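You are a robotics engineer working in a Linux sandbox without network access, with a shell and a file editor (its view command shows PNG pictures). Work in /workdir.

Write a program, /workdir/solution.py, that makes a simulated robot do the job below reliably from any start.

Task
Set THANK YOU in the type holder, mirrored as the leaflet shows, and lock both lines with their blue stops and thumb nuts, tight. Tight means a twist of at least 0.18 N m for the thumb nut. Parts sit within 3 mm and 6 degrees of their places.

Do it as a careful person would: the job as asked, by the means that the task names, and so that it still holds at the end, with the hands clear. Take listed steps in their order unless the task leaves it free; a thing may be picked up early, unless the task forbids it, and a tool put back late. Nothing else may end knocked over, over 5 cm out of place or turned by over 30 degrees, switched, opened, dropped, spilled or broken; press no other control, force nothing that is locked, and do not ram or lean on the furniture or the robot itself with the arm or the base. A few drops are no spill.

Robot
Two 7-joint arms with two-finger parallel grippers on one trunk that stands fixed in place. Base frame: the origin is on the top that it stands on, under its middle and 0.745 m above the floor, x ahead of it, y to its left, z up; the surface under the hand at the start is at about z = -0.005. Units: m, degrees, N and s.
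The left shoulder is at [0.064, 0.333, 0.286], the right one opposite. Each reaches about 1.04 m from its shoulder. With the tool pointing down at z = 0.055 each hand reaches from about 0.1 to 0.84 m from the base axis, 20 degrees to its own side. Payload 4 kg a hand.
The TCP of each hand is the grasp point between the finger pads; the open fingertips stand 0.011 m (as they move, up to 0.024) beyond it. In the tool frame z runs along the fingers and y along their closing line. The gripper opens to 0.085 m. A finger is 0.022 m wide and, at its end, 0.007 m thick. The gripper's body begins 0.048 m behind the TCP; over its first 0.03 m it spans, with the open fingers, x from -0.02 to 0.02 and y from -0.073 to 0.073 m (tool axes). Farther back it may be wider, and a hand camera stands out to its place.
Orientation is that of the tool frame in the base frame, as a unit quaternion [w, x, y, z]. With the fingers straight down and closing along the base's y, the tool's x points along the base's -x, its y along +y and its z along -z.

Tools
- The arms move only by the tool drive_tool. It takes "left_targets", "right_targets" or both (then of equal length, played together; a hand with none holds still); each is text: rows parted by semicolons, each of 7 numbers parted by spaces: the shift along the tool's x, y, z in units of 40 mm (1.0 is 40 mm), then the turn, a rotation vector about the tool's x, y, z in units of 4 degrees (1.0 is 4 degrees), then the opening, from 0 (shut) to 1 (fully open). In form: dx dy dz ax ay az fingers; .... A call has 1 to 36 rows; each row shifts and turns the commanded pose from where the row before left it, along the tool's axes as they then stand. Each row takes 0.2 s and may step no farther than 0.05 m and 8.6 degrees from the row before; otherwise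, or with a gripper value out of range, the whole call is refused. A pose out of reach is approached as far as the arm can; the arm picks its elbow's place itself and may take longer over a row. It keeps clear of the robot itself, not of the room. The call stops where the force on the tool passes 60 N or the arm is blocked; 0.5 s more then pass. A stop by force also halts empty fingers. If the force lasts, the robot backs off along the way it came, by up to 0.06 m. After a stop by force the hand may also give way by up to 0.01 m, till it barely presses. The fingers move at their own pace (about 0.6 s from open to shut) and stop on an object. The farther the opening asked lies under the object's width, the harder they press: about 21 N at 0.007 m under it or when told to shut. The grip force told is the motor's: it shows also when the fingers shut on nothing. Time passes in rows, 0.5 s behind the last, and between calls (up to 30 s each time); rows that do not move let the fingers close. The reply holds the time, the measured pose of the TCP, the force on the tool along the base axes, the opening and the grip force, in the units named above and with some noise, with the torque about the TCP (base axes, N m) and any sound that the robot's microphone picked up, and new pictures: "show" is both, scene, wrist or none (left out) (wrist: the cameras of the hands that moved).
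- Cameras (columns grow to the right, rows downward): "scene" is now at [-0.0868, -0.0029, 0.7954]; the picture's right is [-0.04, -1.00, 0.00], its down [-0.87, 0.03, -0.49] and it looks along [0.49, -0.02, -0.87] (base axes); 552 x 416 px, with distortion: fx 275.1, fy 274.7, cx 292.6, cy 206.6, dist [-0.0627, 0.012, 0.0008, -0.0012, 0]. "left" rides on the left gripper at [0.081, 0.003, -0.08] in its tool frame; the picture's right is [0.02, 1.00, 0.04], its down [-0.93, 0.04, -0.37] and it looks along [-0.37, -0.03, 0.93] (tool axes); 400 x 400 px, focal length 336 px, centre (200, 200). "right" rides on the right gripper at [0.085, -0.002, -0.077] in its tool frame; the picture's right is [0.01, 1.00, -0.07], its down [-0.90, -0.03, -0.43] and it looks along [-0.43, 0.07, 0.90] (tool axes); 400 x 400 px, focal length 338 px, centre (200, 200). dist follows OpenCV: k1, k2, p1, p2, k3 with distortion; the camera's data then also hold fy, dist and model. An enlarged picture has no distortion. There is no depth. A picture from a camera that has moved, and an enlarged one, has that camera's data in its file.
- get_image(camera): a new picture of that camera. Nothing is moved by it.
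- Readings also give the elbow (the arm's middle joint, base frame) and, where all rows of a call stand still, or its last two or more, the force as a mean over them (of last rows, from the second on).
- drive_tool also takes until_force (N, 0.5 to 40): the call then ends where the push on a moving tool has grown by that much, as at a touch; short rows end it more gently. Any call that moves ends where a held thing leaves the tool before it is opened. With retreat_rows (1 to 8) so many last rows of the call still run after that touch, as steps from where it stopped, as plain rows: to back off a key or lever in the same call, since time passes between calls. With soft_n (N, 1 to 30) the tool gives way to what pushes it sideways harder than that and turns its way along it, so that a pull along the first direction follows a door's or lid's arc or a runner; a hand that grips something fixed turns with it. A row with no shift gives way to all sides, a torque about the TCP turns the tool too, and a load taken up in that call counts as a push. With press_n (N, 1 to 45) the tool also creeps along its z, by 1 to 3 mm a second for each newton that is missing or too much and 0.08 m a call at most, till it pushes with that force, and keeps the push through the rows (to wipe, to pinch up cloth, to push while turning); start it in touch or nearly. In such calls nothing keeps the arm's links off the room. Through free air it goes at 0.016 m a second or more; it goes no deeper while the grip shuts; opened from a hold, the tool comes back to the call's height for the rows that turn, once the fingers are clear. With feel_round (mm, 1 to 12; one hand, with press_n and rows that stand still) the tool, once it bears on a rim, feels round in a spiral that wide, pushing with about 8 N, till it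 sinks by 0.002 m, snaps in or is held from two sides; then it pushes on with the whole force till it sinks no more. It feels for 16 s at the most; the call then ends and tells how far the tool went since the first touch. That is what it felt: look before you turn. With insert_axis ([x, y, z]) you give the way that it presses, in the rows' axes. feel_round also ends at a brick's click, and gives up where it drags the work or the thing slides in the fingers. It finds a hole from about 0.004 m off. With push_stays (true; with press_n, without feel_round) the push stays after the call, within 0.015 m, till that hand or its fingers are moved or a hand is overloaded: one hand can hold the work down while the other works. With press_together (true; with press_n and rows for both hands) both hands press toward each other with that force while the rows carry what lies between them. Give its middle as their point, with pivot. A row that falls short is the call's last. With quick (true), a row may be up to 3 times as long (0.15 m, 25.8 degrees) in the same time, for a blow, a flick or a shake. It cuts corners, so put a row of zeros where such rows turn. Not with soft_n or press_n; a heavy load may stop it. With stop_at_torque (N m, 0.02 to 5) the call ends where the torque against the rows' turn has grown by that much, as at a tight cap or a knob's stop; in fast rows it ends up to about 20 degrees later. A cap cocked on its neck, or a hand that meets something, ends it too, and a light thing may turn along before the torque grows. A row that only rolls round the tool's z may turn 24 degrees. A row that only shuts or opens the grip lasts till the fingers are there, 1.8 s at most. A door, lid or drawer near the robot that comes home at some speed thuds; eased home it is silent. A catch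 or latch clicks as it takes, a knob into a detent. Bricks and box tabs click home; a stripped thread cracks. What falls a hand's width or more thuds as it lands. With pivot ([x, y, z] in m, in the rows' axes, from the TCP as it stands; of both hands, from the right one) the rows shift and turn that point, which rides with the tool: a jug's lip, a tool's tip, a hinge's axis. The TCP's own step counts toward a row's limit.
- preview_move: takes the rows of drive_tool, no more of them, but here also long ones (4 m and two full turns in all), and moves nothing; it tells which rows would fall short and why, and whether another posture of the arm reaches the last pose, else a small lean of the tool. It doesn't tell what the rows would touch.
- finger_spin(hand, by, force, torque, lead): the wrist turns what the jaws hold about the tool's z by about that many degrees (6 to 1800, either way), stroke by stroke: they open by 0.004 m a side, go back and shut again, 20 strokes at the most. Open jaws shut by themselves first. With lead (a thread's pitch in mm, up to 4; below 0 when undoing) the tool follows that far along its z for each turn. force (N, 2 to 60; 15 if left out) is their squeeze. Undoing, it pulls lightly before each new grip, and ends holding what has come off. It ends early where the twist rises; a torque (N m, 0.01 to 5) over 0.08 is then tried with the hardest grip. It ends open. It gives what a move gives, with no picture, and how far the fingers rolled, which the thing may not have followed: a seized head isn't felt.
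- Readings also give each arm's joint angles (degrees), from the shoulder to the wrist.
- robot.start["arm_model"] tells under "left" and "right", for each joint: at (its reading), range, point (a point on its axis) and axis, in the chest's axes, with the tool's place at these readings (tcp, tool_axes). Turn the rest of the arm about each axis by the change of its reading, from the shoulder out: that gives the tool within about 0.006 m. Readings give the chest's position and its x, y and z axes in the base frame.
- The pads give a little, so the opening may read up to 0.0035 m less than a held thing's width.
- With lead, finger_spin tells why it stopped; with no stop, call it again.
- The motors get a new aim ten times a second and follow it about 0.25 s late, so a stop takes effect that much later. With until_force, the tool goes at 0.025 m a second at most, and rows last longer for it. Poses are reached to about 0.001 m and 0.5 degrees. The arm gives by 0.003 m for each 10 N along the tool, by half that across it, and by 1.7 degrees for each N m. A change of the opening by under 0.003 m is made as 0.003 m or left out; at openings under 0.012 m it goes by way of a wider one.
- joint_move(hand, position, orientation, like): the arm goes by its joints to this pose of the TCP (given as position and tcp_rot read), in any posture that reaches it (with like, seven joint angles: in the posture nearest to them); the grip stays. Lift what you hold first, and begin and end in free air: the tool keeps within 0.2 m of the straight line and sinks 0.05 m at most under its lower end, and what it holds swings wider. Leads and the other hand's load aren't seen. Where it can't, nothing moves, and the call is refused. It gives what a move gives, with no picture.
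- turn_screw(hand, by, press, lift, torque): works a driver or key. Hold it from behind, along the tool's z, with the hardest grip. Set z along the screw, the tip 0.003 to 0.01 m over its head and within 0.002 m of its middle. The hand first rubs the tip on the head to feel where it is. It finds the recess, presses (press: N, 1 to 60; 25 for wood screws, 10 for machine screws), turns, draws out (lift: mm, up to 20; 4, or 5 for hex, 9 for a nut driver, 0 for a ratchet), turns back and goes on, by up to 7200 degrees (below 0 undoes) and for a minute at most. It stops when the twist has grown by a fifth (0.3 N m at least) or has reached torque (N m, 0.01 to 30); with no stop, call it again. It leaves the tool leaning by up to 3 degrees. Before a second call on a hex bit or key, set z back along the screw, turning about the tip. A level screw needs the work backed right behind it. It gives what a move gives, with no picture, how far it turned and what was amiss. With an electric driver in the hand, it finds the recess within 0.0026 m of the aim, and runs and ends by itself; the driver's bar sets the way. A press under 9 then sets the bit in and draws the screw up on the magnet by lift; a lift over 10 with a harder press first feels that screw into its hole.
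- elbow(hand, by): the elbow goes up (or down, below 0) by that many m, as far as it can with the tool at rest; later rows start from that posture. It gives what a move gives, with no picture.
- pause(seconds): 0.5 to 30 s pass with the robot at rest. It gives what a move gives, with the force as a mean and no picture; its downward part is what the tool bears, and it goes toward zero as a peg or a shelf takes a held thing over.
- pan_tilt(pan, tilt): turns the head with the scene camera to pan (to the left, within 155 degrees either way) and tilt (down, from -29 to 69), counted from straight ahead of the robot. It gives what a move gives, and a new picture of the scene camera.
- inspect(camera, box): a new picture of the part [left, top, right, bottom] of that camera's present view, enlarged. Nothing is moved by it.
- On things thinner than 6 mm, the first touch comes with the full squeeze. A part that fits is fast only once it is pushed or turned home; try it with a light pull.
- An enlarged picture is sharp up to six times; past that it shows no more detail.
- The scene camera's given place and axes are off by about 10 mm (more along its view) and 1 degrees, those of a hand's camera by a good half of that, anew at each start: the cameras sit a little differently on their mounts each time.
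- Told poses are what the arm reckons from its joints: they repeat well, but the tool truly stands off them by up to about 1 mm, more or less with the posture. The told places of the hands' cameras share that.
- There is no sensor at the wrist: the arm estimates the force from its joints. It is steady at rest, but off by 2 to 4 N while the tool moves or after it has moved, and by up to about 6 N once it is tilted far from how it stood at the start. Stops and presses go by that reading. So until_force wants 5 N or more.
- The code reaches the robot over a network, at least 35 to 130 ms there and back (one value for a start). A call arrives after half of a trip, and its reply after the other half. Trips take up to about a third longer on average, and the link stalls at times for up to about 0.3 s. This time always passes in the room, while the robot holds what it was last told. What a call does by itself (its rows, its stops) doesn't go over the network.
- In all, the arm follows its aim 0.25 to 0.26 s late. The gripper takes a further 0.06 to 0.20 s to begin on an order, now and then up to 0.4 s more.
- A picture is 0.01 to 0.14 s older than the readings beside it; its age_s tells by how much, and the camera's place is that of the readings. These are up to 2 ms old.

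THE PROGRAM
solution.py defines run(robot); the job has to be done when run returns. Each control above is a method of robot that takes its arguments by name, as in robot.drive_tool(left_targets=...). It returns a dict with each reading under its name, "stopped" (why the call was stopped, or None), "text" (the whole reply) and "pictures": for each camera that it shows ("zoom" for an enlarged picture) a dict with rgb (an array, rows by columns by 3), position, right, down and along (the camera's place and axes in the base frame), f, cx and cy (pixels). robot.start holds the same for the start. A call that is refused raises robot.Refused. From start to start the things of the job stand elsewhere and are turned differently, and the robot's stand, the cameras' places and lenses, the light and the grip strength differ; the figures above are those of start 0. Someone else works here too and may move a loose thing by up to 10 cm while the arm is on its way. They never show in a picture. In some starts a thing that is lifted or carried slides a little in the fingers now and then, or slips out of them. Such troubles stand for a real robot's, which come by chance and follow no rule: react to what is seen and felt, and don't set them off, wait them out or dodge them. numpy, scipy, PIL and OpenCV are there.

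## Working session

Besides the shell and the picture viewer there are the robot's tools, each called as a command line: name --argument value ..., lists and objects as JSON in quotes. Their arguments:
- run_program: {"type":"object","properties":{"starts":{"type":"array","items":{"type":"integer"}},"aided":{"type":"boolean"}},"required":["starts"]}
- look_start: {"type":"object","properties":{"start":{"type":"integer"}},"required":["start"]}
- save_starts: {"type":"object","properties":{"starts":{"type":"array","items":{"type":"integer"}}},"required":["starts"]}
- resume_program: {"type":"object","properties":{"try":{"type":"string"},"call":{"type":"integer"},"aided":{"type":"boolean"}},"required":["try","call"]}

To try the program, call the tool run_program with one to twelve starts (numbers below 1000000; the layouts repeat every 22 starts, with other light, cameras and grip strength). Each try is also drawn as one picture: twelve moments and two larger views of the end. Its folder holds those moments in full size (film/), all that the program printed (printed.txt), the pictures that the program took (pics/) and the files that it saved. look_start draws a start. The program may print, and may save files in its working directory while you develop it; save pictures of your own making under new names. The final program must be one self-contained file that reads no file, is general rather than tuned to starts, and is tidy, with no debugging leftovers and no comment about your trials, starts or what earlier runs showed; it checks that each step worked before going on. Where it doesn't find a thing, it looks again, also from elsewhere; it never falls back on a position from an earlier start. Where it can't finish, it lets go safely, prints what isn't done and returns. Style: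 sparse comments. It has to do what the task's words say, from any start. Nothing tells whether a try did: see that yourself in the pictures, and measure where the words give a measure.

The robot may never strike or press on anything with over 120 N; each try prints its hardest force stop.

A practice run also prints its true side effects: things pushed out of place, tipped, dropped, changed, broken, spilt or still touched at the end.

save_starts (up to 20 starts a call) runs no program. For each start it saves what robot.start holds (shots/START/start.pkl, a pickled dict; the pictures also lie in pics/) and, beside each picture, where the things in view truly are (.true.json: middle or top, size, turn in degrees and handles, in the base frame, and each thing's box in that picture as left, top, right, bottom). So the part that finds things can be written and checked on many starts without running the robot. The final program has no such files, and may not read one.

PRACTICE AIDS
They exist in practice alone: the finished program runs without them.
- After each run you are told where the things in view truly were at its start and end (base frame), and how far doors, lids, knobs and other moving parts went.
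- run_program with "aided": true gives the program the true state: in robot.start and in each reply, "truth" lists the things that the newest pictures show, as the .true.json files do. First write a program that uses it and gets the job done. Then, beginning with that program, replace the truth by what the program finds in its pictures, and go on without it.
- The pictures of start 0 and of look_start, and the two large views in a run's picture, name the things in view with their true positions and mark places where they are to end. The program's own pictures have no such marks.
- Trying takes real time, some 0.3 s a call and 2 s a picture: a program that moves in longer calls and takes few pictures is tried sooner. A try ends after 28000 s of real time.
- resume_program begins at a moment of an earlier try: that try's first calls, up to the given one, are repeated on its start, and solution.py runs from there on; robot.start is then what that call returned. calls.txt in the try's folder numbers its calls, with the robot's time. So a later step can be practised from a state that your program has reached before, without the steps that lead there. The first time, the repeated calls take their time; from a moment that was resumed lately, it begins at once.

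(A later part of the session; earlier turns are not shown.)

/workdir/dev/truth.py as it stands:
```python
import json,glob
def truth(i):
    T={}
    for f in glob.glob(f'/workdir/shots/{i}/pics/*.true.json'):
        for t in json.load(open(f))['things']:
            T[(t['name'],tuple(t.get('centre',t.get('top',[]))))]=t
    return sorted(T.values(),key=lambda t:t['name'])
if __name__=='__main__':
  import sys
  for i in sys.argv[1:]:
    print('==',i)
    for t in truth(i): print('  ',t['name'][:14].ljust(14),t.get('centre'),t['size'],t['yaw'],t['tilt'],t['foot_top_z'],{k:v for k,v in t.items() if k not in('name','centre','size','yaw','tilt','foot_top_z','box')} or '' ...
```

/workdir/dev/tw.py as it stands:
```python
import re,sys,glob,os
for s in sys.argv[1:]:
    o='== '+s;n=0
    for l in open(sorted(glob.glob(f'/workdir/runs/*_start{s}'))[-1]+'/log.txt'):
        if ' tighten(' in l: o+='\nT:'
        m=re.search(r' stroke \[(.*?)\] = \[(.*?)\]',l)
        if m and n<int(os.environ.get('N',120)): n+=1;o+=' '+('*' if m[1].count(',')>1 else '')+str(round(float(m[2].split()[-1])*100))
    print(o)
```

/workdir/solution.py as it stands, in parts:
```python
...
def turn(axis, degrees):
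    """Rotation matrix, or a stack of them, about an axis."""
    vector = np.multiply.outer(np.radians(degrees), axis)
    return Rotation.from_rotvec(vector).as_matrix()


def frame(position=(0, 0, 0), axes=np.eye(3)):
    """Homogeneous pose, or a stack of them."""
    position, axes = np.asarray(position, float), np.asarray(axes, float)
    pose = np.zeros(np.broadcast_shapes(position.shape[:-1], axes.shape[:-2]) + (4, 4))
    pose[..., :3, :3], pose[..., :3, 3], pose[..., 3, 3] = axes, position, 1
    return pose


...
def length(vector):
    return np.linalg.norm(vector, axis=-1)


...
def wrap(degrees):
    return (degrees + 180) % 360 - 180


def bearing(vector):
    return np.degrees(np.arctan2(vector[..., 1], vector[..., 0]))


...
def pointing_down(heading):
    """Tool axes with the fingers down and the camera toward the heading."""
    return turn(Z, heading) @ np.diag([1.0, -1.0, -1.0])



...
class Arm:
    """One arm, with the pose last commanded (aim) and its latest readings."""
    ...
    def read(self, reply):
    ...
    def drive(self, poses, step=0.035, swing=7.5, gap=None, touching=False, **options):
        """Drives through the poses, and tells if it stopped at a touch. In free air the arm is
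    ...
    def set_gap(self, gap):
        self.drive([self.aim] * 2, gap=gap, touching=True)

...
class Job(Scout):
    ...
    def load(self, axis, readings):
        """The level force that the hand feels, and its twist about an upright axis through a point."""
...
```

```bash
cd /workdir && cat dev/src/f_room.py dev/src/b_kin.py; sed -n 1,110p dev/src/a_geo.py | grep -E '^def |^[A-Z_]+ =|^import|^from'; cat dev/t11.py; ls runs/021_start8 | head -20; ls runs/021_start8/film; nproc
```

```text
# ---------------------------------------------------------------- the surroundings

LEAFLET_LEAN, LEAFLET_ASPECT = 30.0, 0.73
BOARD_HEIGHT, TALLEST = 8 * MM, 0.3


def small_things(view, point):
    """Points at the height of the given one where something of a part's size stands out."""
    density = view.pixels_per_m(point)
    ground = cv2.medianBlur(view.rgb, 2 * int(0.035 * density) + 1)
    oddness = length(view.tones(0.9) - np.log(ground + np.float32(40)))
    bulk = cv2.GaussianBlur(np.clip(oddness / 0.15 - 0.7, 0, 1), (0, 0), 0.007 * density)
    peaks = (bulk >= ndimage.maximum_filter(bulk, int(0.03 * density))) & (bulk > 0.3)
    pixels = np.argwhere(peaks)[np.argsort(-bulk[peaks]), ::-1]
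    return view.at_height(view.eye + view.rays(pixels), point[2])


class TableMap:
    """Where round the holder the table has been seen bare, and where the type board lies."""

    STEP = 0.01

    def __init__(self, centre):
        self.cells = level_grid(centre, 0.66, self.STEP)
        self.range = length(self.cells - centre)
        self.bare, self.brown = np.zeros((2, *self.range.shape), bool)

    def update(self, view):
        seen = view.sees(self.cells)
        known = seen & (self.bare if self.bare.any() else abs(self.range - 0.17) < 0.05)
        if known.sum() < 60:
            return
        tones = sample(view.tones(1.5), view.project(self.cells))
        red, green, blue = np.moveaxis(tones - np.median(tones[known], 0), -1, 0)
        plain = (abs(red - green) < 0.05) & (abs(blue - green) < 0.08) & (abs(green) < 0.4)
        self.bare[seen] = plain[seen]
        self.brown[seen] = ((red - green > 0.08) & (red - blue > 0.1))[seen]

    def room(self):
        """How far the bare table reaches round each cell."""
        return ndimage.distance_transform_edt(self.bare) * self.STEP

    def board(self):
        labels, count = ndimage.label(ndimage.binary_opening(self.brown & (self.range < 0.5), np.ones((4, 4))))
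        boxes = []
        for label in range(1, count + 1):
            patch = self.cells[labels == label]
            middle, sides, heading = cv2.minAreaRect(patch[:, :2].astype(np.float32))
            if 0.07 < max(sides) < 0.3:
                x, y = np.array(sides) / 2 + 2 * MM
                pose = frame([*middle, patch[0, 2]], turn(Z, heading))
                boxes.append(box((-x, x), (-y, y), (0, BOARD_HEIGHT + 1.5 * MM), pose))
        return boxes


def printed_points(views):
    """Points in space whose marks are recognised in two of the pictures."""
    sift, points = cv2.SIFT_create(contrastThreshold=0.02), [np.zeros((0, 3))]
    marks = [(view, *sift.detectAndCompute(cv2.cvtColor(view.rgb, cv2.COLOR_RGB2GRAY), None)) for view in views]
    for (one, spots, looks), (two, others, likes) in itertools.combinations(marks, 2):
        if min(len(spots), len(others)) < 2 or length(one.eye - two.eye) < 0.04:
            continue
        pairs = [(spots[a.queryIdx].pt, others[a.trainIdx].pt)
                 for a, b in cv2.BFMatcher().knnMatch(looks, likes, k=2) if a.distance < 0.75 * b.distance]
        pairs = np.reshape(pairs, (-1, 2, 2))
        first, second = one.rays(pairs[:, 0]), two.rays(pairs[:, 1])
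        normal = np.cross(first, second)
        reach = np.sum(np.cross(two.eye - one.eye, second) * normal, 1) / np.sum(normal ** 2, 1)
        meet = (abs(unit(normal) @ (two.eye - one.eye)) < 6 * MM) & (reach > 0.16)
        points.append((one.eye + first * reach[:, None])[meet])
    return np.concatenate(points)


def find_leaflet(views, table):
    """The leaflet's frame (in the middle of its foot, x along it, y up the sheet) and width."""
    points = printed_points(views) - table * Z
    points = points[(points[:, 2] > 0.03) & (points[:, 2] < 0.33)]
    if len(points) < 25:
        return None
    sheets = turn(Z, np.arange(0, 360, 1.0)) @ turn(X, 90 - LEAFLET_LEAN)
    depths = sheets[:, :, 2] @ points.T
    middles = np.median(depths, 1, keepdims=True)
    support = np.exp(-((depths - middles) / 0.006) ** 2)
    best = np.argmax(support.sum(1))
    if support[best].sum() < 20:
        return None
    along, up, normal = sheets[best].T
    sheet = frame(middles[best] * (normal - up * normal[2] / up[2]) + table * Z, sheets[best])
    marks = points[support[best] > 0.3] @ along

    # The sheet is ruled into four by two panels under a title.
    xs, ys = np.median(marks) + np.arange(-0.45, 0.45, 2 * MM), np.arange(0.02, 0.4, 2 * MM)
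    grid = apply(sheet, np.stack(np.broadcast_arrays(xs, ys[:, None], 0), -1))
    tones = [sample(view.tones(0.9), view.project(grid)) for view in views]
    seen = np.array([view.sees(grid) for view in views])

    def ruled(order, within, axis):
        slopes = np.clip([length(cv2.Sobel(tone, -1, *order)) / 0.4 for tone in tones], 0, 1)
        clarity = np.sum(slopes * within, (0, axis)) / (within.sum((0, axis)) + 20)
        clarity = ndimage.gaussian_filter1d(clarity, 2)
        return clarity - ndimage.median_filter(clarity, 21)

    columns = ruled((1, 0), seen & (ys[:, None] < 0.27), 1)
    rows = ruled((0, 1), seen & (abs(xs - np.median(marks)) < 0.2), 2)
    middle, width = (v.reshape(-1, 1) for v in np.meshgrid(xs[100:-100:2], np.arange(0.33, 0.52, 0.004)))
    score = (np.interp(middle + width * np.linspace(-0.49, 0.49, 5), xs, columns) @ [2, 1, 1, 1, 2]
             + np.interp(width * [0.335, LEAFLET_ASPECT], ys, rows) @ [1, 2]
             + 6 * np.mean(abs(marks - middle) < width / 2, 1))
    return sheet @ frame(middle[np.argmax(score)] * X), width[np.argmax(score), 0]


def leaflet_boxes(sheet, width):
    """The sheet, and the stand behind it."""
    half, height = width / 2 + 0.012, width * LEAFLET_ASPECT + 0.015
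    flat = sheet @ frame(axes=turn(X, LEAFLET_LEAN - 90))
    return [box((-half, half), (0, height), (-0.012, 0.002), sheet),
            box((-half + 0.012, half - 0.012), (0.005, 0.46 * width), (0, 0.005), flat)]

# ---------------------------------------------------------------- arm model

SHOULDER_Z, UPPER_ARM, FOREARM, HAND = 0.286, 0.4208, 0.3143, 0.3095
SPAN = (0.252, 0.729)
FULL_GAP, FINGER_HALF_WIDTH = 0.085, 0.011


def tip_reach(gap):
    """How far the fingertips stand beyond the TCP."""
    return np.sqrt(0.057 ** 2 - (gap / 2 - 0.0058) ** 2) - 0.0326


def finger_balls(gap):
    """The fingers as balls (x, y, z, radius) in the tool frame."""
    y, tip = gap / 2 / MM, tip_reach(gap) / MM
    balls = [(x, y + dy, tip - dz, 0) for x in (-11, 11) for dy in (0, 2.5, 5, 7.5) for dz in (0, 5, 9, 13, 17, 22)]
    balls += [(x, y + dy, tip, 0) for x in (-5.5, 0, 5.5) for dy in (0, 7.5)]
    balls += [(x, y + 9, tip - dz, 5) for x in (-3, 3) for dz in (14, 22, 32)]
    balls = np.array(balls) * MM
    return np.concatenate([balls, balls * [1, -1, 1, 1]])


def hand_balls(gap):
    """Knuckles, gripper body, wrist and cameras as balls in the tool frame."""
    y = gap / 2 / MM
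    balls = [(x, y + dy, -27, 12) for x in (-8, 8) for dy in (5, 20)]
    balls += [(0, 12, -66, 20), (0, min(53, y + 28), -58, 20), (0, 45, -85, 20), (50, 25, -160, 25)]
    balls += [(x, -side, z, radius) for x, side, z, radius in balls]
    balls += [(0, 0, z, 42) for z in (-110, -150, -190, -230, -270)]
    balls += [(0, 0, -310, 55), (88, 0, -92, 28), (55, 0, -120, 25)]
    return np.array(balls) * MM


def hand_screens(tool, gap):
    """Boxes round what the hand's camera sees of the gripper."""
    y, tip = gap / 2 + 0.5 * MM, tip_reach(gap)
    side = [box((-0.0115, 0.0115), (y, y + 0.008), (-0.015, tip + MM)),
            box((-0.011, 0.011), (y, y + 0.016), (-0.025, tip - 0.007)),
            box((-0.021, 0.021), (y - 0.003, y + 0.034), (-0.04, tip - 0.034)),
            box((-0.022, 0.022), (-MM, 0.075), (-0.08, -0.036))]
    return moved(tool, side) + moved(tool @ frame(axes=turn(Z, 180)), side)


def elbow_up(base, tool):
    """Joint angles, elbow and wrist of an arm whose elbow is over its shoulder-wrist line."""
    shoulder = base + SHOULDER_Z * Z
    wrist = tool[..., :3, 3] - HAND * tool[..., :3, 2]
    way = wrist - shoulder
    cosine = (length(way) ** 2 - UPPER_ARM ** 2 - FOREARM ** 2) / (2 * UPPER_ARM * FOREARM)
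    bend = np.arccos(np.clip(cosine, -1, 1))
    pitch = np.arctan2(length(way[..., :2]), way[..., 2])
    pitch -= np.arctan2(FOREARM * np.sin(bend), UPPER_ARM + FOREARM * np.cos(bend))
    swing, pitch, bend = bearing(way), np.degrees(pitch), np.degrees(bend)
    upper = turn(Z, swing) @ turn(Y, pitch)
    hand = np.swapaxes(upper @ turn(Y, bend), -1, -2) @ tool[..., :3, :3]
    twist = bearing(hand[..., :, 2])
    flex = np.degrees(np.arccos(np.clip(hand[..., 2, 2], -1, 1)))
    roll = np.degrees(np.arctan2(-hand[..., 2, 1], hand[..., 2, 0]))
    flip = abs(twist) > 90
    joints = np.stack([swing, pitch, 0 * swing, bend, wrap(twist + 180 * flip),
                       np.where(flip, -flex, flex), wrap(roll + 180 * flip)], -1)
    return joints, shoulder + UPPER_ARM * upper[..., :, 2], wrist


def to_polar(base, tool):
    """A tool pose as the wrist's swing and radius, the TCP's height, the lean and the heading."""
    way = tool[..., :3, 3] - HAND * tool[..., :3, 2] - base
    swing = bearing(way)
    axes = turn(Z, -swing) @ tool[..., :3, :3]
    lean = unit(np.cross(-Z, axes[..., :, 2])) * lean_of(tool)[..., None]
    upright = Rotation.from_rotvec(-lean, degrees=True).as_matrix() @ axes
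    return np.stack([swing, length(way[..., :2]), tool[..., 2, 3], lean[..., 0], lean[..., 1],
                     bearing(upright[..., :, 0])], -1)


def from_polar(base, polar):
    """The inverse of to_polar, with the radius drawn into the arm's span."""
    swing, radius, height, lean_x, lean_y, heading = np.moveaxis(np.asarray(polar, float), -1, 0)
    lean = Rotation.from_rotvec(np.stack([lean_x, lean_y, 0 * swing], -1), degrees=True)
    axes = turn(Z, swing) @ lean.as_matrix() @ pointing_down(heading)
    wrist_z = height - HAND * axes[..., 2, 2]
    near, far = (np.sqrt(np.maximum(span ** 2 - (wrist_z - SHOULDER_Z) ** 2, 0.01)) for span in SPAN)
    wrist = base + turn(Z, swing)[..., :, 0] * np.clip(radius, near, far)[..., None]
    return frame(wrist + wrist_z[..., None] * Z + HAND * axes[..., :, 2], axes)


def strain(base, tool):
    """A cost that grows toward the ends of the arm's reach and is infinite beyond them."""
    joints, _, wrist = elbow_up(base, tool)
    span = length(wrist - base - SHOULDER_Z * Z)
    heading = abs(to_polar(base, tool)[..., 5])
    fine = ((span > SPAN[0] - 1e-6) & (span < SPAN[1] + 1e-6) & (heading < 150)
            & (abs(joints[..., 0]) < 150) & (abs(joints[..., 5]) < 112)
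            & (length((wrist - base)[..., :2]) > 0.16))
    cost = (np.maximum(0.28 - span, 0) * 300 + np.maximum(span - 0.69, 0) * 200
            + np.maximum(heading - 100, 0) * 0.15)
    return np.where(fine, cost, np.inf)


class Obstacles:
    """The table, boxes (pose of the middle, half sizes) and rods (two ends and a radius)."""

    def __init__(self, table, boxes=(), rods=()):
        self.table, self.boxes, self.rods = table, list(boxes), list(rods)

    def near(self, point, radius):
        boxes = [item for item in self.boxes if Obstacles(-1, [item]).distance(point) < radius]
        rods = [item for item in self.rods if Obstacles(-1, [], [item]).distance(point) < radius]
        return Obstacles(self.table, boxes, rods)

    def distance(self, points):
        nearest = points[..., 2] - self.table
        for pose, half in self.boxes:
            beyond = abs((points - pose[:3, 3]) @ pose[:3, :3]) - half
            outside = length(np.maximum(beyond, 0)) + np.minimum(beyond.max(-1), 0)
            nearest = np.minimum(nearest, outside)
        for start, end, radius in self.rods:
            share = np.clip((points - start) @ (end - start) / length(end - start) ** 2, 0, 1)
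            nearest = np.minimum(nearest, length(points - start - share[..., None] * (end - start)) - radius)
        return nearest

    def clearance(self, tool, balls):
        return np.min(self.distance(apply(tool, balls[:, :3])) - balls[:, 3], -1)

    def arm_clearance(self, base, tool, gap):
        """Clearance of the arm and the hand, but for the fingers."""
        _, elbow, wrist = elbow_up(base, tool)
        shares = np.linspace(0, 1, 6)[:, None]
        fore = elbow[..., None, :] * (1 - shares) + wrist[..., None, :] * shares
        upper = elbow[..., None, :] * (1 - shares / 2) + (base + SHOULDER_Z * Z) * shares / 2
        links = self.distance(np.concatenate([fore, upper], -2)).min(-1) - 0.05
        return np.minimum(links, self.clearance(tool, hand_balls(gap)))
import copy
import itertools
from collections import Counter
from contextlib import suppress
from dataclasses import dataclass, replace
import cv2
import numpy as np
from scipy import ndimage
from scipy.optimize import least_squares
from scipy.spatial.transform import Rotation
MM = 0.001
CUBE = np.array(list(itertools.product((-1, 0, 1), repeat=3)))
def turn(axis, degrees):
def frame(position=(0, 0, 0), axes=np.eye(3)):
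def nudge(step):
def inverse(pose):
def apply(pose, points):
def shifted(pose, vector):
def length(vector):
def unit(vector):
def wrap(degrees):
def bearing(vector):
def angle_between(a, b):
def lean_of(tool):
def pointing_down(heading):
def box(x, y, z, pose=np.eye(4)):
def rod_box(start, end, radius):
def moved(pose, boxes):
def screened(points, eye, boxes):
exec(open('/workdir/dev/t5.py').read().split('def job')[0])
from truth import truth
def sim(st):
    start=pickle.load(open(f'shots/{st}/start.pkl','rb'));R=type('R',(),dict(start=start));arms=[Arm(R,'left'),Arm(R,'right')];w=World(arms)
    T={(t['name'],tuple(np.round(t['centre'][:2],2))):t for k in range(st,85,22) for t in truth(k)}
    for f in glob.glob(f'runs/00[89]_start{st}/data.pkl'): T.update({(t['name'],tuple(np.round(t['centre'][:2],2))):t for t in pickle.load(open(f,'rb'))['truth'].values()})
    T=list(T.values());L=[t for t in T if t['name']=='leaflet'];w.table=min(t['foot_top_z'][0] for t in T)
    w.scale=np.mean([t['size'][0]/.0465 for t in T if t['name']=='end stop'] or [.96]);H=spot_holder(View(start['pictures']['scene']),[0.25,0,0.012],0.7,0.004)[0][1];H[2,3]=w.table+.0183*w.scale
    w.holder=H;w.holder_model=holder_model(w.scale);w.shapes=make_shapes(w.scale);w.slots=make_slots(w.shapes,w.scale)
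    for l in L: w.leaflet+=leaflet_boxes(frame([*l['centre'][:2],w.table],turn(Z,l['yaw']))@frame([0,-l['size'][1]/2,0],turn(X,60)),l['size'][0])
    mid=apply(H,HOLDER_MIDDLE);w.map=TableMap(mid*[1,1,0]+w.table*Z);q=apply(inverse(H),w.map.cells)-HOLDER_MIDDLE;w.map.bare=(abs(q[...,0])<.45)&(q[...,1]>-.15)&(q[...,1]<.3)
    for t in T:
        n=nm(t['name'])
        if n in w.shapes and not any(length(p.place-t['centre'])<.015 for p in w.parts):
            ax=turn(Z,t['yaw'])@turn(Y,t['tilt'] if t['tilt']>45 else 0);sh=w.shapes[n];w.parts.append(Sighting(sh,frame([*t['centre'][:2],t['foot_top_z'][0]-sh.foot(frame(axes=ax))],ax)))
    for a in arms: a.pose=from_polar(a.base,[110*a.sign,.4,.45,0,0,0]);a.elbow=elbow_up(a.base,a.pose)[1]
    J=Job.__new__(Job);J.world=w;J.arm=min(arms,key=lambda a:abs(length(mid-a.base)-.42));J.arm.holder=H;o=f'{st}:';t0=time.time()
    for slot in w.slots:
        c=[p for p in w.loose_parts() if p.shape is slot.shape];o+=' '+slot.shape.name[:2]
        if not c: p=Sighting(slot.shape,H);w.parts.append(p);o+='?'
        else:
            p=c[0]
            for k in range(4):
                try: pl=J.choose_plan(p,slot)
                except Unfinished: o+='!!UNREACH';break
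                if not pl: o+='!!NONE';break
                J.arm=pl.arm;pl.arm.holder=H;g=(H@pl.goal if pl.slot else pl.goal);a,b=lean_of(p.pose@pl.grip),lean_of(g@pl.grip)
                o+=('' if pl.slot else '~')+pl.arm.side[0]+(f'({a:.0f},{b:.0f})' if a+b>1 else '')
                w.parts.remove(p)
                if plan_route(pl.arm.base,shifted(p.pose@pl.grip,.04*Z),shifted(g@pl.grip,.05*Z),w.obstacles(pl.arm),pl.width) is None: o+='!!ROUTE'
                w.parts.append(p)
                if pl.slot: break
                p.pose=pl.goal;p.relays+=1
        p.pose=H@slot.pose;slot.part=p
        if slot.shape.name=='nut':
            pl=w.plan_strokes(slot,J.arm);o+=f'[{pl.arm.side[0]}{lean_of(pl.grip):.0f} {np.ptp(pl.goal)}]' if pl else '!!SPIN'
    return o+f' {time.time()-t0:.0f}s'
if __name__=='__main__':
    from multiprocessing import Pool
    for o in Pool(2).imap(sim,[int(a) for a in sys.argv[1:]] or range(22)): print(o,flush=True)
calls.txt
film
film.png
log.txt
pics
printed.txt
solution.py
v0010.pkl
v0012.pkl
v0014.pkl
v0016.pkl
v0019.pkl
v0021.pkl
v0023.pkl
v0025.pkl
v0027.pkl
v0029.pkl
v0031.pkl
v0032.pkl
v0033.pkl
00_0s.png
01_59s.png
02_122s.png
03_231s.png
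04_378s.png
05_601s.png
06_873s.png
07_1076s.png
08_1338s.png
09_1734s.png
10_2133s.png
11_2570s.png
2
```

View /workdir/runs/021_start8/film.png

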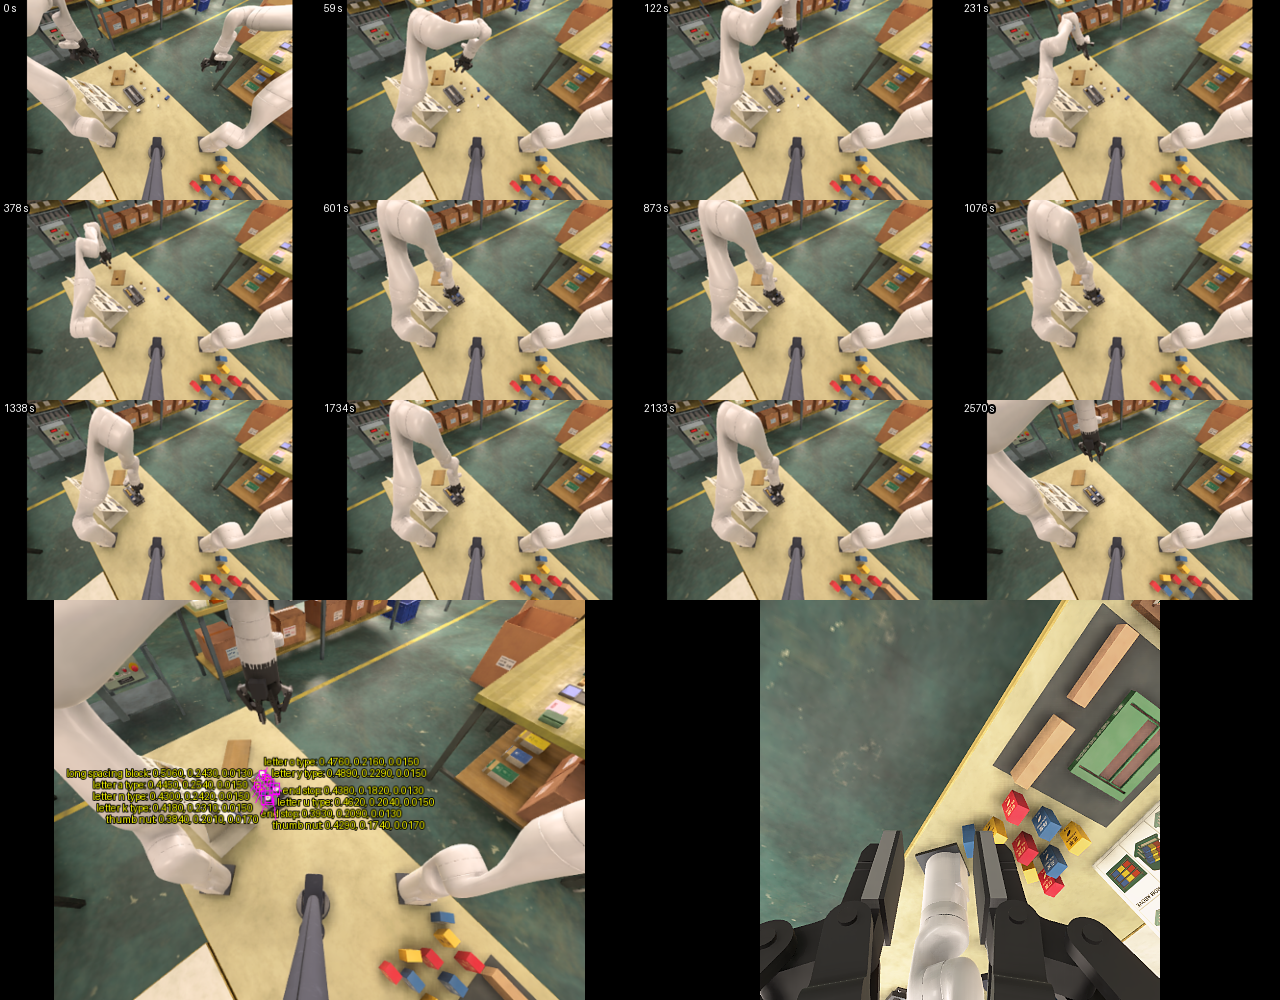

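```bash
cd /workdir && N=140 python3 dev/tw.py 8 13; cat runs/021_start8/printed.txt | tail -20; sed -n '/ tighten(/,$p' runs/021_start8/log.txt | cut -c1-190 | head -44
```

```text
== 8
T: -3 8 6 -3 1 2 -2 -2 -1 1 -3 3 -3 -9 -2 1 -3 -3 -1 14 -2 -2 -2 6 7 -4 -2 3 6 -9 25 21 *9 *2 *-4 19 *16 *8 *14 27 *12 *-6 *-1 3 *5 *8 *0 35 *28 *6 *4
T: 2 0 -3 -1 -3 0 6 -3 -5 1 -2 0 6 -3 -7 5 -1 0 -2 -2 7 -1 8 -15 18 -18 -31 -10 -14 -6 -17 -14 -2 -9 -21 10
T: -20 -5 18 -6 17 *-11 *-9 *-14 -13 -16 11 0 12 18 *-9 *-6 *-2 -8 15 -1 -27 22 11 -19 19 8 -7 22 3 -7 15 23 *2 *4 *-11 20 *-1 *-5 *-16 5 *8 *0 *-6 -2 22 3 -15 -10 -15 19 -8
T: 9 20
== 13
T: -4 -4 6 2 -2 0 -16 5 -6 -2 -1 -1 25 -2 -11 13 3 -2 0 1 -3 2 0 -4 -3 -6 -3 -2 0 11 10 11 *-9 *7 *-6 3 8 14 7 *-3 *-6 *-2
T: 17 6 2 8 13 8 *4 *4 *7 10 *1 *2 *5 5 7 2 10 0 18 *31 *4 *-5
T: -12 -14 4 1 5 -1 -1 -5 -14 5 2 0 -4 -4 4 1 -3 -2 -5 -1 -11 -2 -3 -3 -2 10 6 2 6 -1 2 -10 4
T: 2 4 -4 1 -3 8 9 3 7 -3 2 1 1 3 -7 7 -18 -7 1 -15 2 -11 12 5 -16 -6 -12 -8 -11 -18 -26 -6 -1
T: -27 0 -12 -7 -7 -4 1 -14 -15 1
T:
THANK YOU is set and both lines are locked.
[ 317    607s] tighten(the nut of line 1)
[ 317    607s]   use(left) = None  
[ 318    612s]   travel(pose[382.3 198.2  68.6]h41.7l0.0) = None j[ 40  30  24 124 -24  30 -39] 
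[ 321    615s]   reach_in(pose[382.8 199.1  38.6]h41.8l0.0) = None at pose[382.9 199.5  39. ]h41.9l0.5 F[0.5 0.3 2. ] open31.7 
[ 325    623s]   stroke ['39', '-39'] = [ 1.2    -0.1    -0.0287] z38.5 dF[ 1.2  0.1 -2.2] dT[ 0.2  -0.29 -0.03] c[385.  201.   17.4]
[ 329    631s]   stroke ['39', '-39'] = [0.1    2.7    0.0799] z38.6 dF[ 0.2 -2.7 -1.8] dT[-0.15  0.24  0.09] c[385.1 201.   17.4]
[ 333    639s]   stroke ['39', '-39'] = [-0.9    -1.5     0.0643] z38.7 dF[-1.   1.4 -2.4] dT[0.07 0.06 0.06] c[385.1 201.2  17.4]
[ 337    647s]   stroke ['39', '-39'] = [-0.5     0.2    -0.0311] z38.4 dF[-0.5 -0.2 -0.1] dT[ 0.    0.04 -0.03] c[385.1 201.1  17.4]
[ 341    656s]   stroke ['39', '-39'] = [-1.1    -0.6     0.0115] z38.1 dF[-1.1  0.5 -1.5] dT[ 0.12 -0.06  0.01] c[385.  201.1  17.4]
[ 345    664s]   stroke ['39', '-39'] = [-1.4    -3.4     0.0214] z38.6 dF[-1.6  3.3 -0.2] dT[ 0.1  -0.05  0.01] c[385.  201.1  17.4]
[ 349    672s]   stroke ['39', '-39'] = [-0.5    -0.4    -0.0188] z38.5 dF[-0.5  0.4  0.1] dT[-0.01  0.   -0.02] c[384.9 200.9  17.4]
[ 353    680s]   stroke ['39', '-39'] = [ 0.4     1.6    -0.0245] z38.2 dF[ 0.5 -1.6 -3.6] dT[-0.19  0.13 -0.02] c[384.9 200.9  17.4]
[ 357    690s]   stroke ['39', '-39'] = [-0.3     0.8    -0.0123] z38.7 dF[-0.3 -0.8  4. ] dT[-0.12 -0.21 -0.01] c[384.9 201.   17.4]
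[ 361    699s]   stroke ['39', '-39'] = [-3.9    -0.8     0.0108] z39.4 dF[-3.9  0.6 -2.5] dT[ 0.02 -0.09  0.01] c[384.9 201.   17.4]
[ 365    707s]   stroke ['39', '-39'] = [-0.3     1.3    -0.0333] z38.7 dF[-0.2 -1.3 -0.1] dT[-0.02 -0.01 -0.03] c[384.7 201.   17.4]
[ 369    716s]   stroke ['39', '-39'] = [-3.     -1.9     0.0256] z38.5 dF[-3.1  1.8  1.5] dT[-0.11 -0.23  0.02] c[384.7 201.   17.4]
[ 373    724s]   stroke ['39', '-39'] = [-1.3     0.7    -0.0325] z38.8 dF[-1.3 -0.8  0.4] dT[ 0.02 -0.1  -0.03] c[384.5 200.9  17.4]
[ 377    732s]   stroke ['39', '-39'] = [ 2.2     1.2    -0.0922] z38.1 dF[ 2.3 -1.1 -1.3] dT[-0.11  0.15 -0.09] c[384.5 201.   17.4]
[ 381    740s]   stroke ['39', '-39'] = [ 3.7    -0.5    -0.0175] z38.5 dF[3.7 0.7 1. ] dT[ 0.13  0.06 -0.02] c[384.6 201.   17.4]
[ 385    749s]   stroke ['39', '-39'] = [-1.1    -2.9     0.0102] z38.5 dF[-1.2  2.8 -1.2] dT[0.06 0.   0.  ] c[384.8 201.   17.4]
[ 389    757s]   stroke ['39', '-39'] = [-1.3    1.2   -0.034] z38.9 dF[-1.2 -1.3  0.1] dT[ 0.1  -0.11 -0.03] c[384.7 200.9  17.4]
[ 393    765s]   stroke ['39', '-39'] = [-0.5    -0.4    -0.0289] z38.5 dF[-0.5  0.4  0.1] dT[-0.03  0.02 -0.03] c[384.6 200.9  17.4]
[ 397    774s]   stroke ['39', '-39'] = [ 0.4     0.2    -0.0105] z38.6 dF[ 0.4 -0.2 -0.5] dT[ 0.   -0.01 -0.01] c[384.6 200.9  17.4]
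[ 401    782s]   stroke ['39', '-39'] = [-3.2   -0.9    0.141] z39.2 dF[-3.2  0.7  0.6] dT[-0.06 -0.15  0.14] c[384.6 200.9  17.4]
[ 405    790s]   stroke ['39', '-39'] = [ 0.2     0.3    -0.0208] z39.1 dF[ 0.2 -0.3 -0.2] dT[ 0.    0.01 -0.02] c[384.5 200.9  17.4]
[ 409    799s]   stroke ['39', '-39'] = [-0.4     1.1    -0.0234] z38.5 dF[-0.3 -1.1 -0.1] dT[-0.03  0.02 -0.02] c[384.5 200.9  17.4]
[ 413    807s]   stroke ['39', '-39'] = [-0.5     0.9    -0.0229] z38.8 dF[-0.5 -0.9 -0. ] dT[-0.01  0.01 -0.02] c[384.5 200.9  17.4]
[ 417    815s]   stroke ['39', '-39'] = [2.6   1.3   0.058] z38.7 dF[ 2.7 -1.2  0.3] dT[-0.39 -0.07  0.06] c[384.4 201.   17.4]
[ 421    824s]   stroke ['39', '-39'] = [ 2.4    -3.2     0.0719] z38.3 dF[2.2 3.3 0.4] dT[-0.04  0.08  0.06] c[384.6 201.   17.4]
[ 425    832s]   stroke ['39', '-39'] = [-1.4    -1.9    -0.0449] z38.0 dF[-1.5  1.8  0.2] dT[ 0.46 -0.26 -0.05] c[384.7 200.9  17.4]
[ 429    841s]   stroke ['39', '-39'] = [ 1.      0.3    -0.0208] z39.2 dF[ 1.  -0.3 -0.2] dT[ 0.17  0.05 -0.02] c[384.6 200.8  17.4]
[ 433    849s]   stroke ['39', '-39'] = [-0.1     0.3     0.0291] z38.4 dF[-0.1 -0.3 -0.4] dT[ 0.22 -0.02  0.03] c[384.7 200.8  17.4]
[ 437    857s]   stroke ['39', '-39'] = [-0.1    -0.2     0.0609] z38.2 dF[-0.1  0.2 -0.3] dT[-0.2  -0.01  0.06] c[384.7 200.8  17.4]
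[ 441    866s]   stroke ['39', '-39'] = [ 1.2    -0.2    -0.0891] z38.3 dF[ 1.2  0.3 -2.4] dT[-0.05 -0.19 -0.09] c[384.7 200.8  17.4]
[ 445    874s]   stroke ['39', '-39'] = [0.7    2.     0.2542] z38.1 dF[ 0.8 -2.  -0.8] dT[0.14 0.21 0.26] c[384.7 200.8  17.4]
[ 449    882s]   stroke ['39', '-39'] = [-0.8     0.3     0.2086] z38.1 dF[-0.8 -0.3 -1.2] dT[0.18 0.07 0.21] c[384.8 200.9  17.4]
[ 459    894s]   stroke ['4.5', '-4.5', '4'] = [-0.075   0.1     0.0921] z38.4 dF[-0.1 -0.3 -2. ] dT[0.08 0.14 0.17] c[384.7 200.9  17.4]
[ 469    906s]   stroke ['6', '-6', '4'] = [ 3.25   -1.4     0.0234] z38.2 dF[ 2.2  3.6 -1.3] dT[-0.13 -0.01 -0.16] c[384.7 200.9  17.4]
[ 479    917s]   stroke ['7.5', '-7.5', '4'] = [ 0.5    -0.425  -0.0384] z38.7 dF[ 0.1 -0.1 -0. ] dT[-0.18 -0.17 -0.06] c[384.7 200.9  17.4]
[ 483    925s]   stroke ['39', '-39'] = [-0.5     0.8     0.1869] z38.1 dF[-0.5 -0.8 -0. ] dT[-0.2  -0.04  0.19] c[384.7 200.9  17.4]
[ 493    937s]   stroke ['4.5', '-4.5', '4'] = [0.025  0.4    0.1565] z38.2 dF[ 0.2 -0.7 -2. ] dT[0.03 0.   0.19] c[384.7 201.   17.4]
[ 503    948s]   stroke ['6', '-6', '4'] = [-2.725 -2.425  0.085] z38.4 dF[-3.8  0.5 -0.7] dT[0.26 0.08 0.03] c[384.7 201.   17.4]
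[ 513    960s]   stroke ['7.5', '-7.5', '4'] = [ 0.525  -1.45    0.1405] z39.1 dF[-0.2  1.3 -0.5] dT[0.2  0.04 0.12] c[384.7 201.   17.4]
[ 517    967s]   stroke ['39', '-39'] = [-0.8     0.4     0.2682] z38.3 dF[-0.8 -0.4  0.3] dT[-0.1  -0.05  0.27] c[384.7 201.   17.4]
```

```bash
cd /workdir && tail -40 solution.py; cat dev/t11.log | grep -o '^[0-9]*:\|\[[lr][0-9 ]*\]' | tr '\n' ' '; echo; sed -n 316,326p runs/021_start8/calls.txt | cut -c1-150; grep -l stop_at_torque runs/*/solution.py | tr '\n' ' '; ls dev
```

```text
    def stand_clear(self):
        if self.arm:
            self.recover()
            with suppress(Setback, self.robot.Refused):
                polar = to_polar(self.arm.base, self.arm.aim)
                polar[1:5] = 0.4, TALLEST + 0.1, 0, 0
                self.travel(from_polar(self.arm.base, polar))

    def undone(self):
        slots = self.world.slots
        return ([f"{slot} is not set" for slot in slots if not slot.part]
                + [f"{slot} is not tight" for slot in slots if slot.shape.name == "nut" and not slot.tight]
                or ["nothing is set"])


def run(robot):
    job = Job(robot)
    try:
        job.work()
        print("THANK YOU is set and both lines are locked.")
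    except (Unfinished, Setback, robot.Refused) as reason:
        print(f"Stopped because {reason}. Not done: {'; '.join(job.undone())}.")
    finally:
        job.stand_clear()

def run(robot):
    import pickle
    arm=Arm(robot,'left');out=[];home=arm.aim
    def rec(tag): out.append((tag,*arm.force,*arm.torque))
    def rest(n,tag):
        for _ in range(n): arm.read(robot.pause(seconds=.5));rec(tag)
    def rot(a,sw=8.4,still=0): 
        g=arm.aim@frame(axes=turn(Z,a));arm.drive([g]*(1+still),swing=sw,touching=True);rec(f'rot{a}')
    rest(6,'p')
    for a in (78,-78,78,-78,10,-10,10,-10,2,2,2,-2,-2,.5,.5,-.5):
        rot(a);rest(3,'p');arm.set_gap(.03 if arm.gap>.035 else .04);rec('gap');rest(2,'p')
    for _ in range(5): arm.read(robot.pause(seconds=5));rec('long')
    for _ in range(5): arm.drive([arm.aim]*10,touching=True);rec('still')
    pickle.dump(out,open('o.pkl','wb'))
    open('t.txt','w').write(robot.pause(seconds=2)['text'])
4: [l0 78] [l0 84] 5: [l0 84] [l0 84] 6: [r10 78] [r0 54] 7: [l0 84] [l0 84] 8: [l0 78] [l0 78] 9: [r0 84] [r0 84] 10: [l0 78] [l0 78] 11: [l0 84] [r30 84] 12: [r0 84] [r10 84] 13: [r0 84] [r10 72] 14: [l0 84] [l0 84] 15: [r0 78] [r0 78] 16: [l0 78] [l0 78] 17: [r10 78] [r10 75] 18: [r10 90] [r10 75] 19: [r0 78] [l0 90] 20: [l0 78] [l0 78] 21: [l0 84] [l0 84] 
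316 607.4 s drive_tool
317 607.5 s inspect
318 611.7 s drive_tool
319 611.8 s inspect
320 613.2 s drive_tool
321 615.3 s drive_tool
322 617.2 s drive_tool
323 618.6 s drive_tool
324 621.5 s drive_tool
325 622.6 s drive_tool
326 625.6 s drive_tool
a.png
a.py
b.png
base.py
build.sh
cat.py
collect.py
dv.py
e.py
ed.py
exp.py
exp0.py
kin_test.py
m0.png
m1.png
m2.png
mont.py
nuts.py
show.py
src
sum.sh
t1.py
t10.py
t11.log
t11.py
t2.py
t3.py
t4.py
t5.py
t6.py
t7.py
t8.py
t9.py
top.py
trace.py
truth.py
tw.py
tw.sh
```

```bash
cd /workdir && cat > dev/x1.py <<'E'

def run(robot):
    log=open('log.txt','w',buffering=1)
    def P(*a): print(*a,file=log)
    arm=Arm.__new__(Arm);arm.robot=robot;arm.side=SIDE;arm.read(robot.start);arm.aim=arm.pose;arm.gap=0.0317
    home=frame(arm.pose[:3,3],pointing_down(bearing(arm.pose[:3,0])))
    def nut():
        r=robot.get_image(camera=SIDE)
        t=[t for t in r['truth'] if 'nut' in t['name']]
        if not t: return 'none'
        t=min(t,key=lambda t:length(np.array(t['centre'])-home[:3,3]))
        return f"yaw{t['yaw']:.1f} z{t['centre'][2]*1e3:.2f}"
    def ang(): return wrap(bearing(arm.pose[:3,0])-bearing(home[:3,0]))
    def at(a): return home@frame(axes=turn(Z,-a))
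    def stroke(th,sw=8.4,a=39):
        arm.drive([at(a)],swing=8.4);arm.set_gap(0);t0=arm.torque[2];o=arm.opening
        s=arm.drive([at(-a)],swing=sw,touching=True,stop_at_torque=th)
        t1=arm.torque[2];e=ang();o1=arm.opening;arm.set_gap(.0317)
        P(f'th{th} sw{sw} {"STOP" if s else "-"} end{e:.0f} T {t0:.2f} {t1:.2f} {arm.torque[2]:.2f} o{o*1e3:.1f} {o1*1e3:.1f}',nut())
    for k in range(36): stroke((.1,.14,.18)[k%3])
    for th in (.18,.18,.18,.22,.22,.22,.26,.26,.26,.3,.3,.3,.35,.35,.4,.4): stroke(th)
    for th in (.18,.22,.26,.3,.35): stroke(th,3)
    for th,f in ((.2,15),(.25,15),(.3,15),(.2,60),(.25,60),(.3,60),(.4,60),(.6,60)):
        arm.drive([at(10)],swing=8.4)
        r=arm.read(robot.finger_spin(hand=SIDE,by=20,force=f,torque=th));arm.aim=arm.pose
        P('spin',th,f,r['stopped'],r.get('fingers rolled'),f'end{ang():.0f}',nut())
SIDE='left'
E
cat dev/src/[a-j]_*.py dev/x1.py > solution.py; python3 - <<'E'
import json,glob
f=glob.glob('/workdir/shots/8/pics/*scene*true.json')[0];d=json.load(open(f));print([t for t in (d if isinstance(d,list) else d['things']) if 'nut' in t['name']][:1])
E
```

```text
[{'name': 'thumb nut', 'centre': [0.32, 0.231, -0.003], 'size': [0.026, 0.024, 0.012], 'yaw': -122.0, 'tilt': 0, 'foot_top_z': [-0.009, 0.003], 'box': [210, 219, 217, 227]}]
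```

resume_program --try "021_start8" --call 321 --aided true

```text
start 8: the program ran to its end; ended at 1063 s after 309 calls; force stops 0; side effects: the hand isn't clear of th stop1; picture: runs/023_start8/film.png
truly, at the start (base frame, m): letter t type middle [0.71, 0.248, 0.003], turned -17.0 degrees; letter h type middle [0.796, 0.244, 0.003], turned 103.0 degrees; letter a type middle [0.738, 0.285, 0.003], turned 43.0 degrees; letter n type middle [0.434, 0.06, 0.003], turned 108.0 degrees; letter k type middle [0.543, 0.424, 0.011], turned 41.0 degrees; letter y type middle [0.75, 0.499, 0.003], turned 62.0 degrees; letter o type middle [0.569, 0.166, 0.003], turned 174.0 degrees; letter u type middle [0.604, 0.395, 0.011], turned 15.0 degrees; end stop middle [0.424, -0.069, 0.0], turned 144.0 degrees; long spacing block middle [0.292, 0.155, 0.0], turned 120.0 degrees; end stop middle [0.507, 0.009, 0.0], turned -167.0 degrees; thumb nut middle [0.32, 0.231, -0.003], turned -122.0 degrees; thumb nut middle [0.509, 0.129, -0.003], turned 83.0 degrees; leaflet middle [0.328, 0.442, 0.115], turned 53.0 degrees; type board middle [0.63, 0.388, -0.005], turned 4.0 degrees
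truly, at the end (base frame, m): letter a type middle [0.445, 0.254, 0.015], turned 41.0 degrees; letter n type middle [0.43, 0.242, 0.015], turned -138.0 degrees; letter k type middle [0.418, 0.231, 0.015], turned 42.0 degrees; letter o type middle [0.476, 0.216, 0.015], turned -138.0 degrees; letter u type middle [0.462, 0.204, 0.015], turned 42.0 degrees; end stop middle [0.436, 0.182, 0.013], turned 41.0 degrees; end stop middle [0.393, 0.209, 0.013], turned 42.0 degrees; thumb nut middle [0.32, 0.231, -0.003], turned -122.0 degrees; thumb nut middle [0.384, 0.201, 0.017], turned -161.0 degrees; leaflet middle [0.328, 0.442, 0.115], turned 53.0 degrees; type board middle [0.63, 0.388, -0.005], turned 4.0 degrees
```

```bash
cd /workdir && cat runs/023_start8/log.txt | sed 's/the twist at the wrist //'
```

```text
th0.1 sw8.4 - end-39 T -0.01 0.05 -0.02 o24.8 24.8 yaw144.0 z22.00
th0.14 sw8.4 - end-39 T 0.01 0.09 0.03 o25.2 25.2 yaw67.0 z22.00
th0.18 sw8.4 - end-39 T 0.06 0.07 0.05 o25.6 25.6 yaw-12.0 z22.00
th0.1 sw8.4 - end-39 T 0.12 0.03 0.01 o25.6 25.6 yaw-90.0 z22.00
th0.14 sw8.4 - end-39 T 0.08 0.05 -0.03 o25.2 25.2 yaw-168.0 z21.00
th0.18 sw8.4 STOP end17 T -0.04 0.09 0.08 o24.8 24.8 yaw171.0 z21.00
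th0.1 sw8.4 - end-39 T 0.01 -0.04 0.00 o25.6 25.6 yaw92.0 z21.00
th0.14 sw8.4 - end-39 T 0.08 0.04 -0.01 o25.6 25.2 yaw14.0 z21.00
th0.18 sw8.4 - end-39 T 0.10 0.08 0.09 o24.8 24.8 yaw-65.0 z21.00
th0.1 sw8.4 STOP end1 T 0.02 0.04 0.05 o24.5 24.5 yaw-102.0 z21.00
th0.14 sw8.4 STOP end33 T -0.03 0.03 0.07 o24.8 24.8 yaw-108.0 z21.00
th0.18 sw8.4 - end-39 T 0.01 -0.02 -0.04 o25.2 25.2 yaw175.0 z20.00
th0.1 sw8.4 - end-39 T 0.11 -0.01 -0.06 o25.6 25.6 yaw97.0 z20.00
th0.14 sw8.4 - end-39 T 0.03 0.09 0.03 o25.6 25.6 yaw19.0 z20.00
th0.18 sw8.4 STOP end23 T -0.09 -0.04 -0.01 o25.2 25.2 yaw3.0 z20.00
th0.1 sw8.4 - end-39 T 0.05 0.01 -0.03 o24.8 24.8 yaw-71.0 z20.00
th0.14 sw8.4 STOP end-25 T -0.02 0.05 0.09 o25.2 25.2 yaw-135.0 z19.00
th0.18 sw8.4 - end-39 T 0.02 -0.03 0.02 o24.5 24.5 yaw147.0 z19.00
th0.1 sw8.4 STOP end25 T -0.06 0.00 0.05 o24.8 24.8 yaw133.0 z19.00
th0.14 sw8.4 - end-39 T 0.11 0.10 -0.01 o25.6 25.6 yaw55.0 z19.00
th0.18 sw8.4 - end-39 T 0.18 0.13 0.07 o25.2 25.2 yaw-24.0 z19.00
th0.1 sw8.4 - end-39 T 0.09 0.09 0.08 o24.8 24.8 yaw-102.0 z19.00
th0.14 sw8.4 - end-39 T 0.05 0.05 0.01 o24.5 24.5 yaw-179.0 z18.00
th0.18 sw8.4 - end-39 T -0.02 0.01 0.00 o25.2 25.2 yaw104.0 z18.00
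th0.1 sw8.4 STOP end-0 T 0.04 -0.04 -0.01 o25.6 25.6 yaw66.0 z18.00
th0.14 sw8.4 STOP end27 T -0.06 0.08 -0.01 o25.6 25.6 yaw54.0 z18.00
th0.18 sw8.4 - end-39 T 0.00 0.01 0.01 o25.2 25.2 yaw-24.0 z18.00
th0.1 sw8.4 - end-39 T 0.08 0.06 0.01 o24.8 24.8 yaw-103.0 z18.00
th0.14 sw8.4 STOP end-11 T 0.05 0.02 0.02 o24.8 24.5 yaw-150.0 z17.00
th0.18 sw8.4 STOP end38 T 0.01 0.03 0.00 o25.6 24.8 yaw-142.0 z17.00
th0.1 sw8.4 STOP end27 T -0.01 0.02 0.13 o25.2 24.5 yaw-148.0 z17.00
th0.14 sw8.4 STOP end37 T -0.10 -0.07 -0.06 o25.6 24.8 yaw-142.0 z17.00
th0.18 sw8.4 STOP end26 T -0.01 -0.14 0.00 o25.2 24.5 yaw-148.0 z17.00
th0.1 sw8.4 STOP end22 T 0.08 -0.17 0.07 o25.6 24.5 yaw-152.0 z17.00
th0.14 sw8.4 STOP end38 T 0.02 -0.14 -0.07 o25.6 25.6 yaw-149.0 z17.00
th0.18 sw8.4 STOP end37 T 0.01 -0.04 -0.01 o25.6 24.8 yaw-143.0 z17.00
th0.18 sw8.4 STOP end18 T 0.10 -0.25 -0.03 o25.2 24.5 yaw-157.0 z17.00
th0.18 sw8.4 STOP end39 T 0.08 -0.28 -0.10 o25.6 25.6 yaw-157.0 z17.00
th0.18 sw8.4 STOP end39 T -0.04 -0.18 0.07 o25.6 25.6 yaw-157.0 z17.00
th0.22 sw8.4 STOP end17 T 0.11 -0.20 0.09 o25.6 24.5 yaw-157.0 z17.00
th0.22 sw8.4 STOP end37 T 0.04 -0.20 -0.02 o25.6 25.6 yaw-157.0 z17.00
th0.22 sw8.4 STOP end37 T 0.09 -0.21 0.00 o25.6 25.6 yaw-157.0 z17.00
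th0.26 sw8.4 STOP end37 T 0.02 -0.33 -0.10 o25.6 25.6 yaw-157.0 z17.00
th0.26 sw8.4 STOP end38 T -0.03 -0.24 -0.02 o25.6 25.6 yaw-157.0 z17.00
th0.26 sw8.4 STOP end37 T -0.05 -0.25 -0.07 o25.6 25.6 yaw-157.0 z17.00
th0.3 sw8.4 STOP end37 T -0.01 -0.23 0.08 o25.6 25.6 yaw-157.0 z17.00
th0.3 sw8.4 STOP end14 T 0.09 -0.05 0.04 o25.6 24.5 yaw-159.0 z17.00
th0.3 sw8.4 STOP end14 T 0.04 -0.05 0.14 o25.2 24.5 yaw-159.0 z17.00
th0.35 sw8.4 STOP end14 T -0.02 -0.05 0.05 o25.6 24.5 yaw-159.0 z17.00
th0.35 sw8.4 STOP end9 T 0.09 -0.04 -0.07 o25.6 24.8 yaw-159.0 z17.00
th0.4 sw8.4 STOP end12 T 0.09 0.15 0.05 o25.6 24.8 yaw-160.0 z17.00
th0.4 sw8.4 STOP end12 T 0.02 0.02 -0.02 o25.6 24.8 yaw-160.0 z17.00
th0.18 sw3 STOP end39 T 0.08 -0.05 -0.03 o25.2 25.6 yaw-160.0 z17.00
th0.22 sw3 STOP end39 T 0.08 -0.21 -0.02 o25.6 25.6 yaw-160.0 z17.00
th0.26 sw3 STOP end39 T 0.14 -0.07 0.03 o25.2 25.6 yaw-160.0 z17.00
th0.3 sw3 STOP end38 T -0.06 -0.03 0.16 o25.6 25.6 yaw-160.0 z17.00
th0.35 sw3 STOP end10 T 0.15 0.07 0.01 o25.2 24.8 yaw-160.0 z17.00
spin 0.2 15 rose to the torque asked for 0.0 end11 yaw-160.0 z17.00
spin 0.25 15 None 20.0 end-10 yaw-160.0 z17.00
spin 0.3 15 rose to the torque asked for 0.0 end10 yaw-160.0 z17.00
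spin 0.2 60 rose to the torque asked for 0.0 end11 yaw-160.0 z17.00
spin 0.25 60 rose to the torque asked for 0.0 end11 yaw-160.0 z17.00
spin 0.3 60 rose to the torque asked for 1.0 end9 yaw-161.0 z17.00
spin 0.4 60 None 20.0 end-10 yaw-161.0 z17.00
spin 0.6 60 None 20.0 end-10 yaw-161.0 z17.00
```

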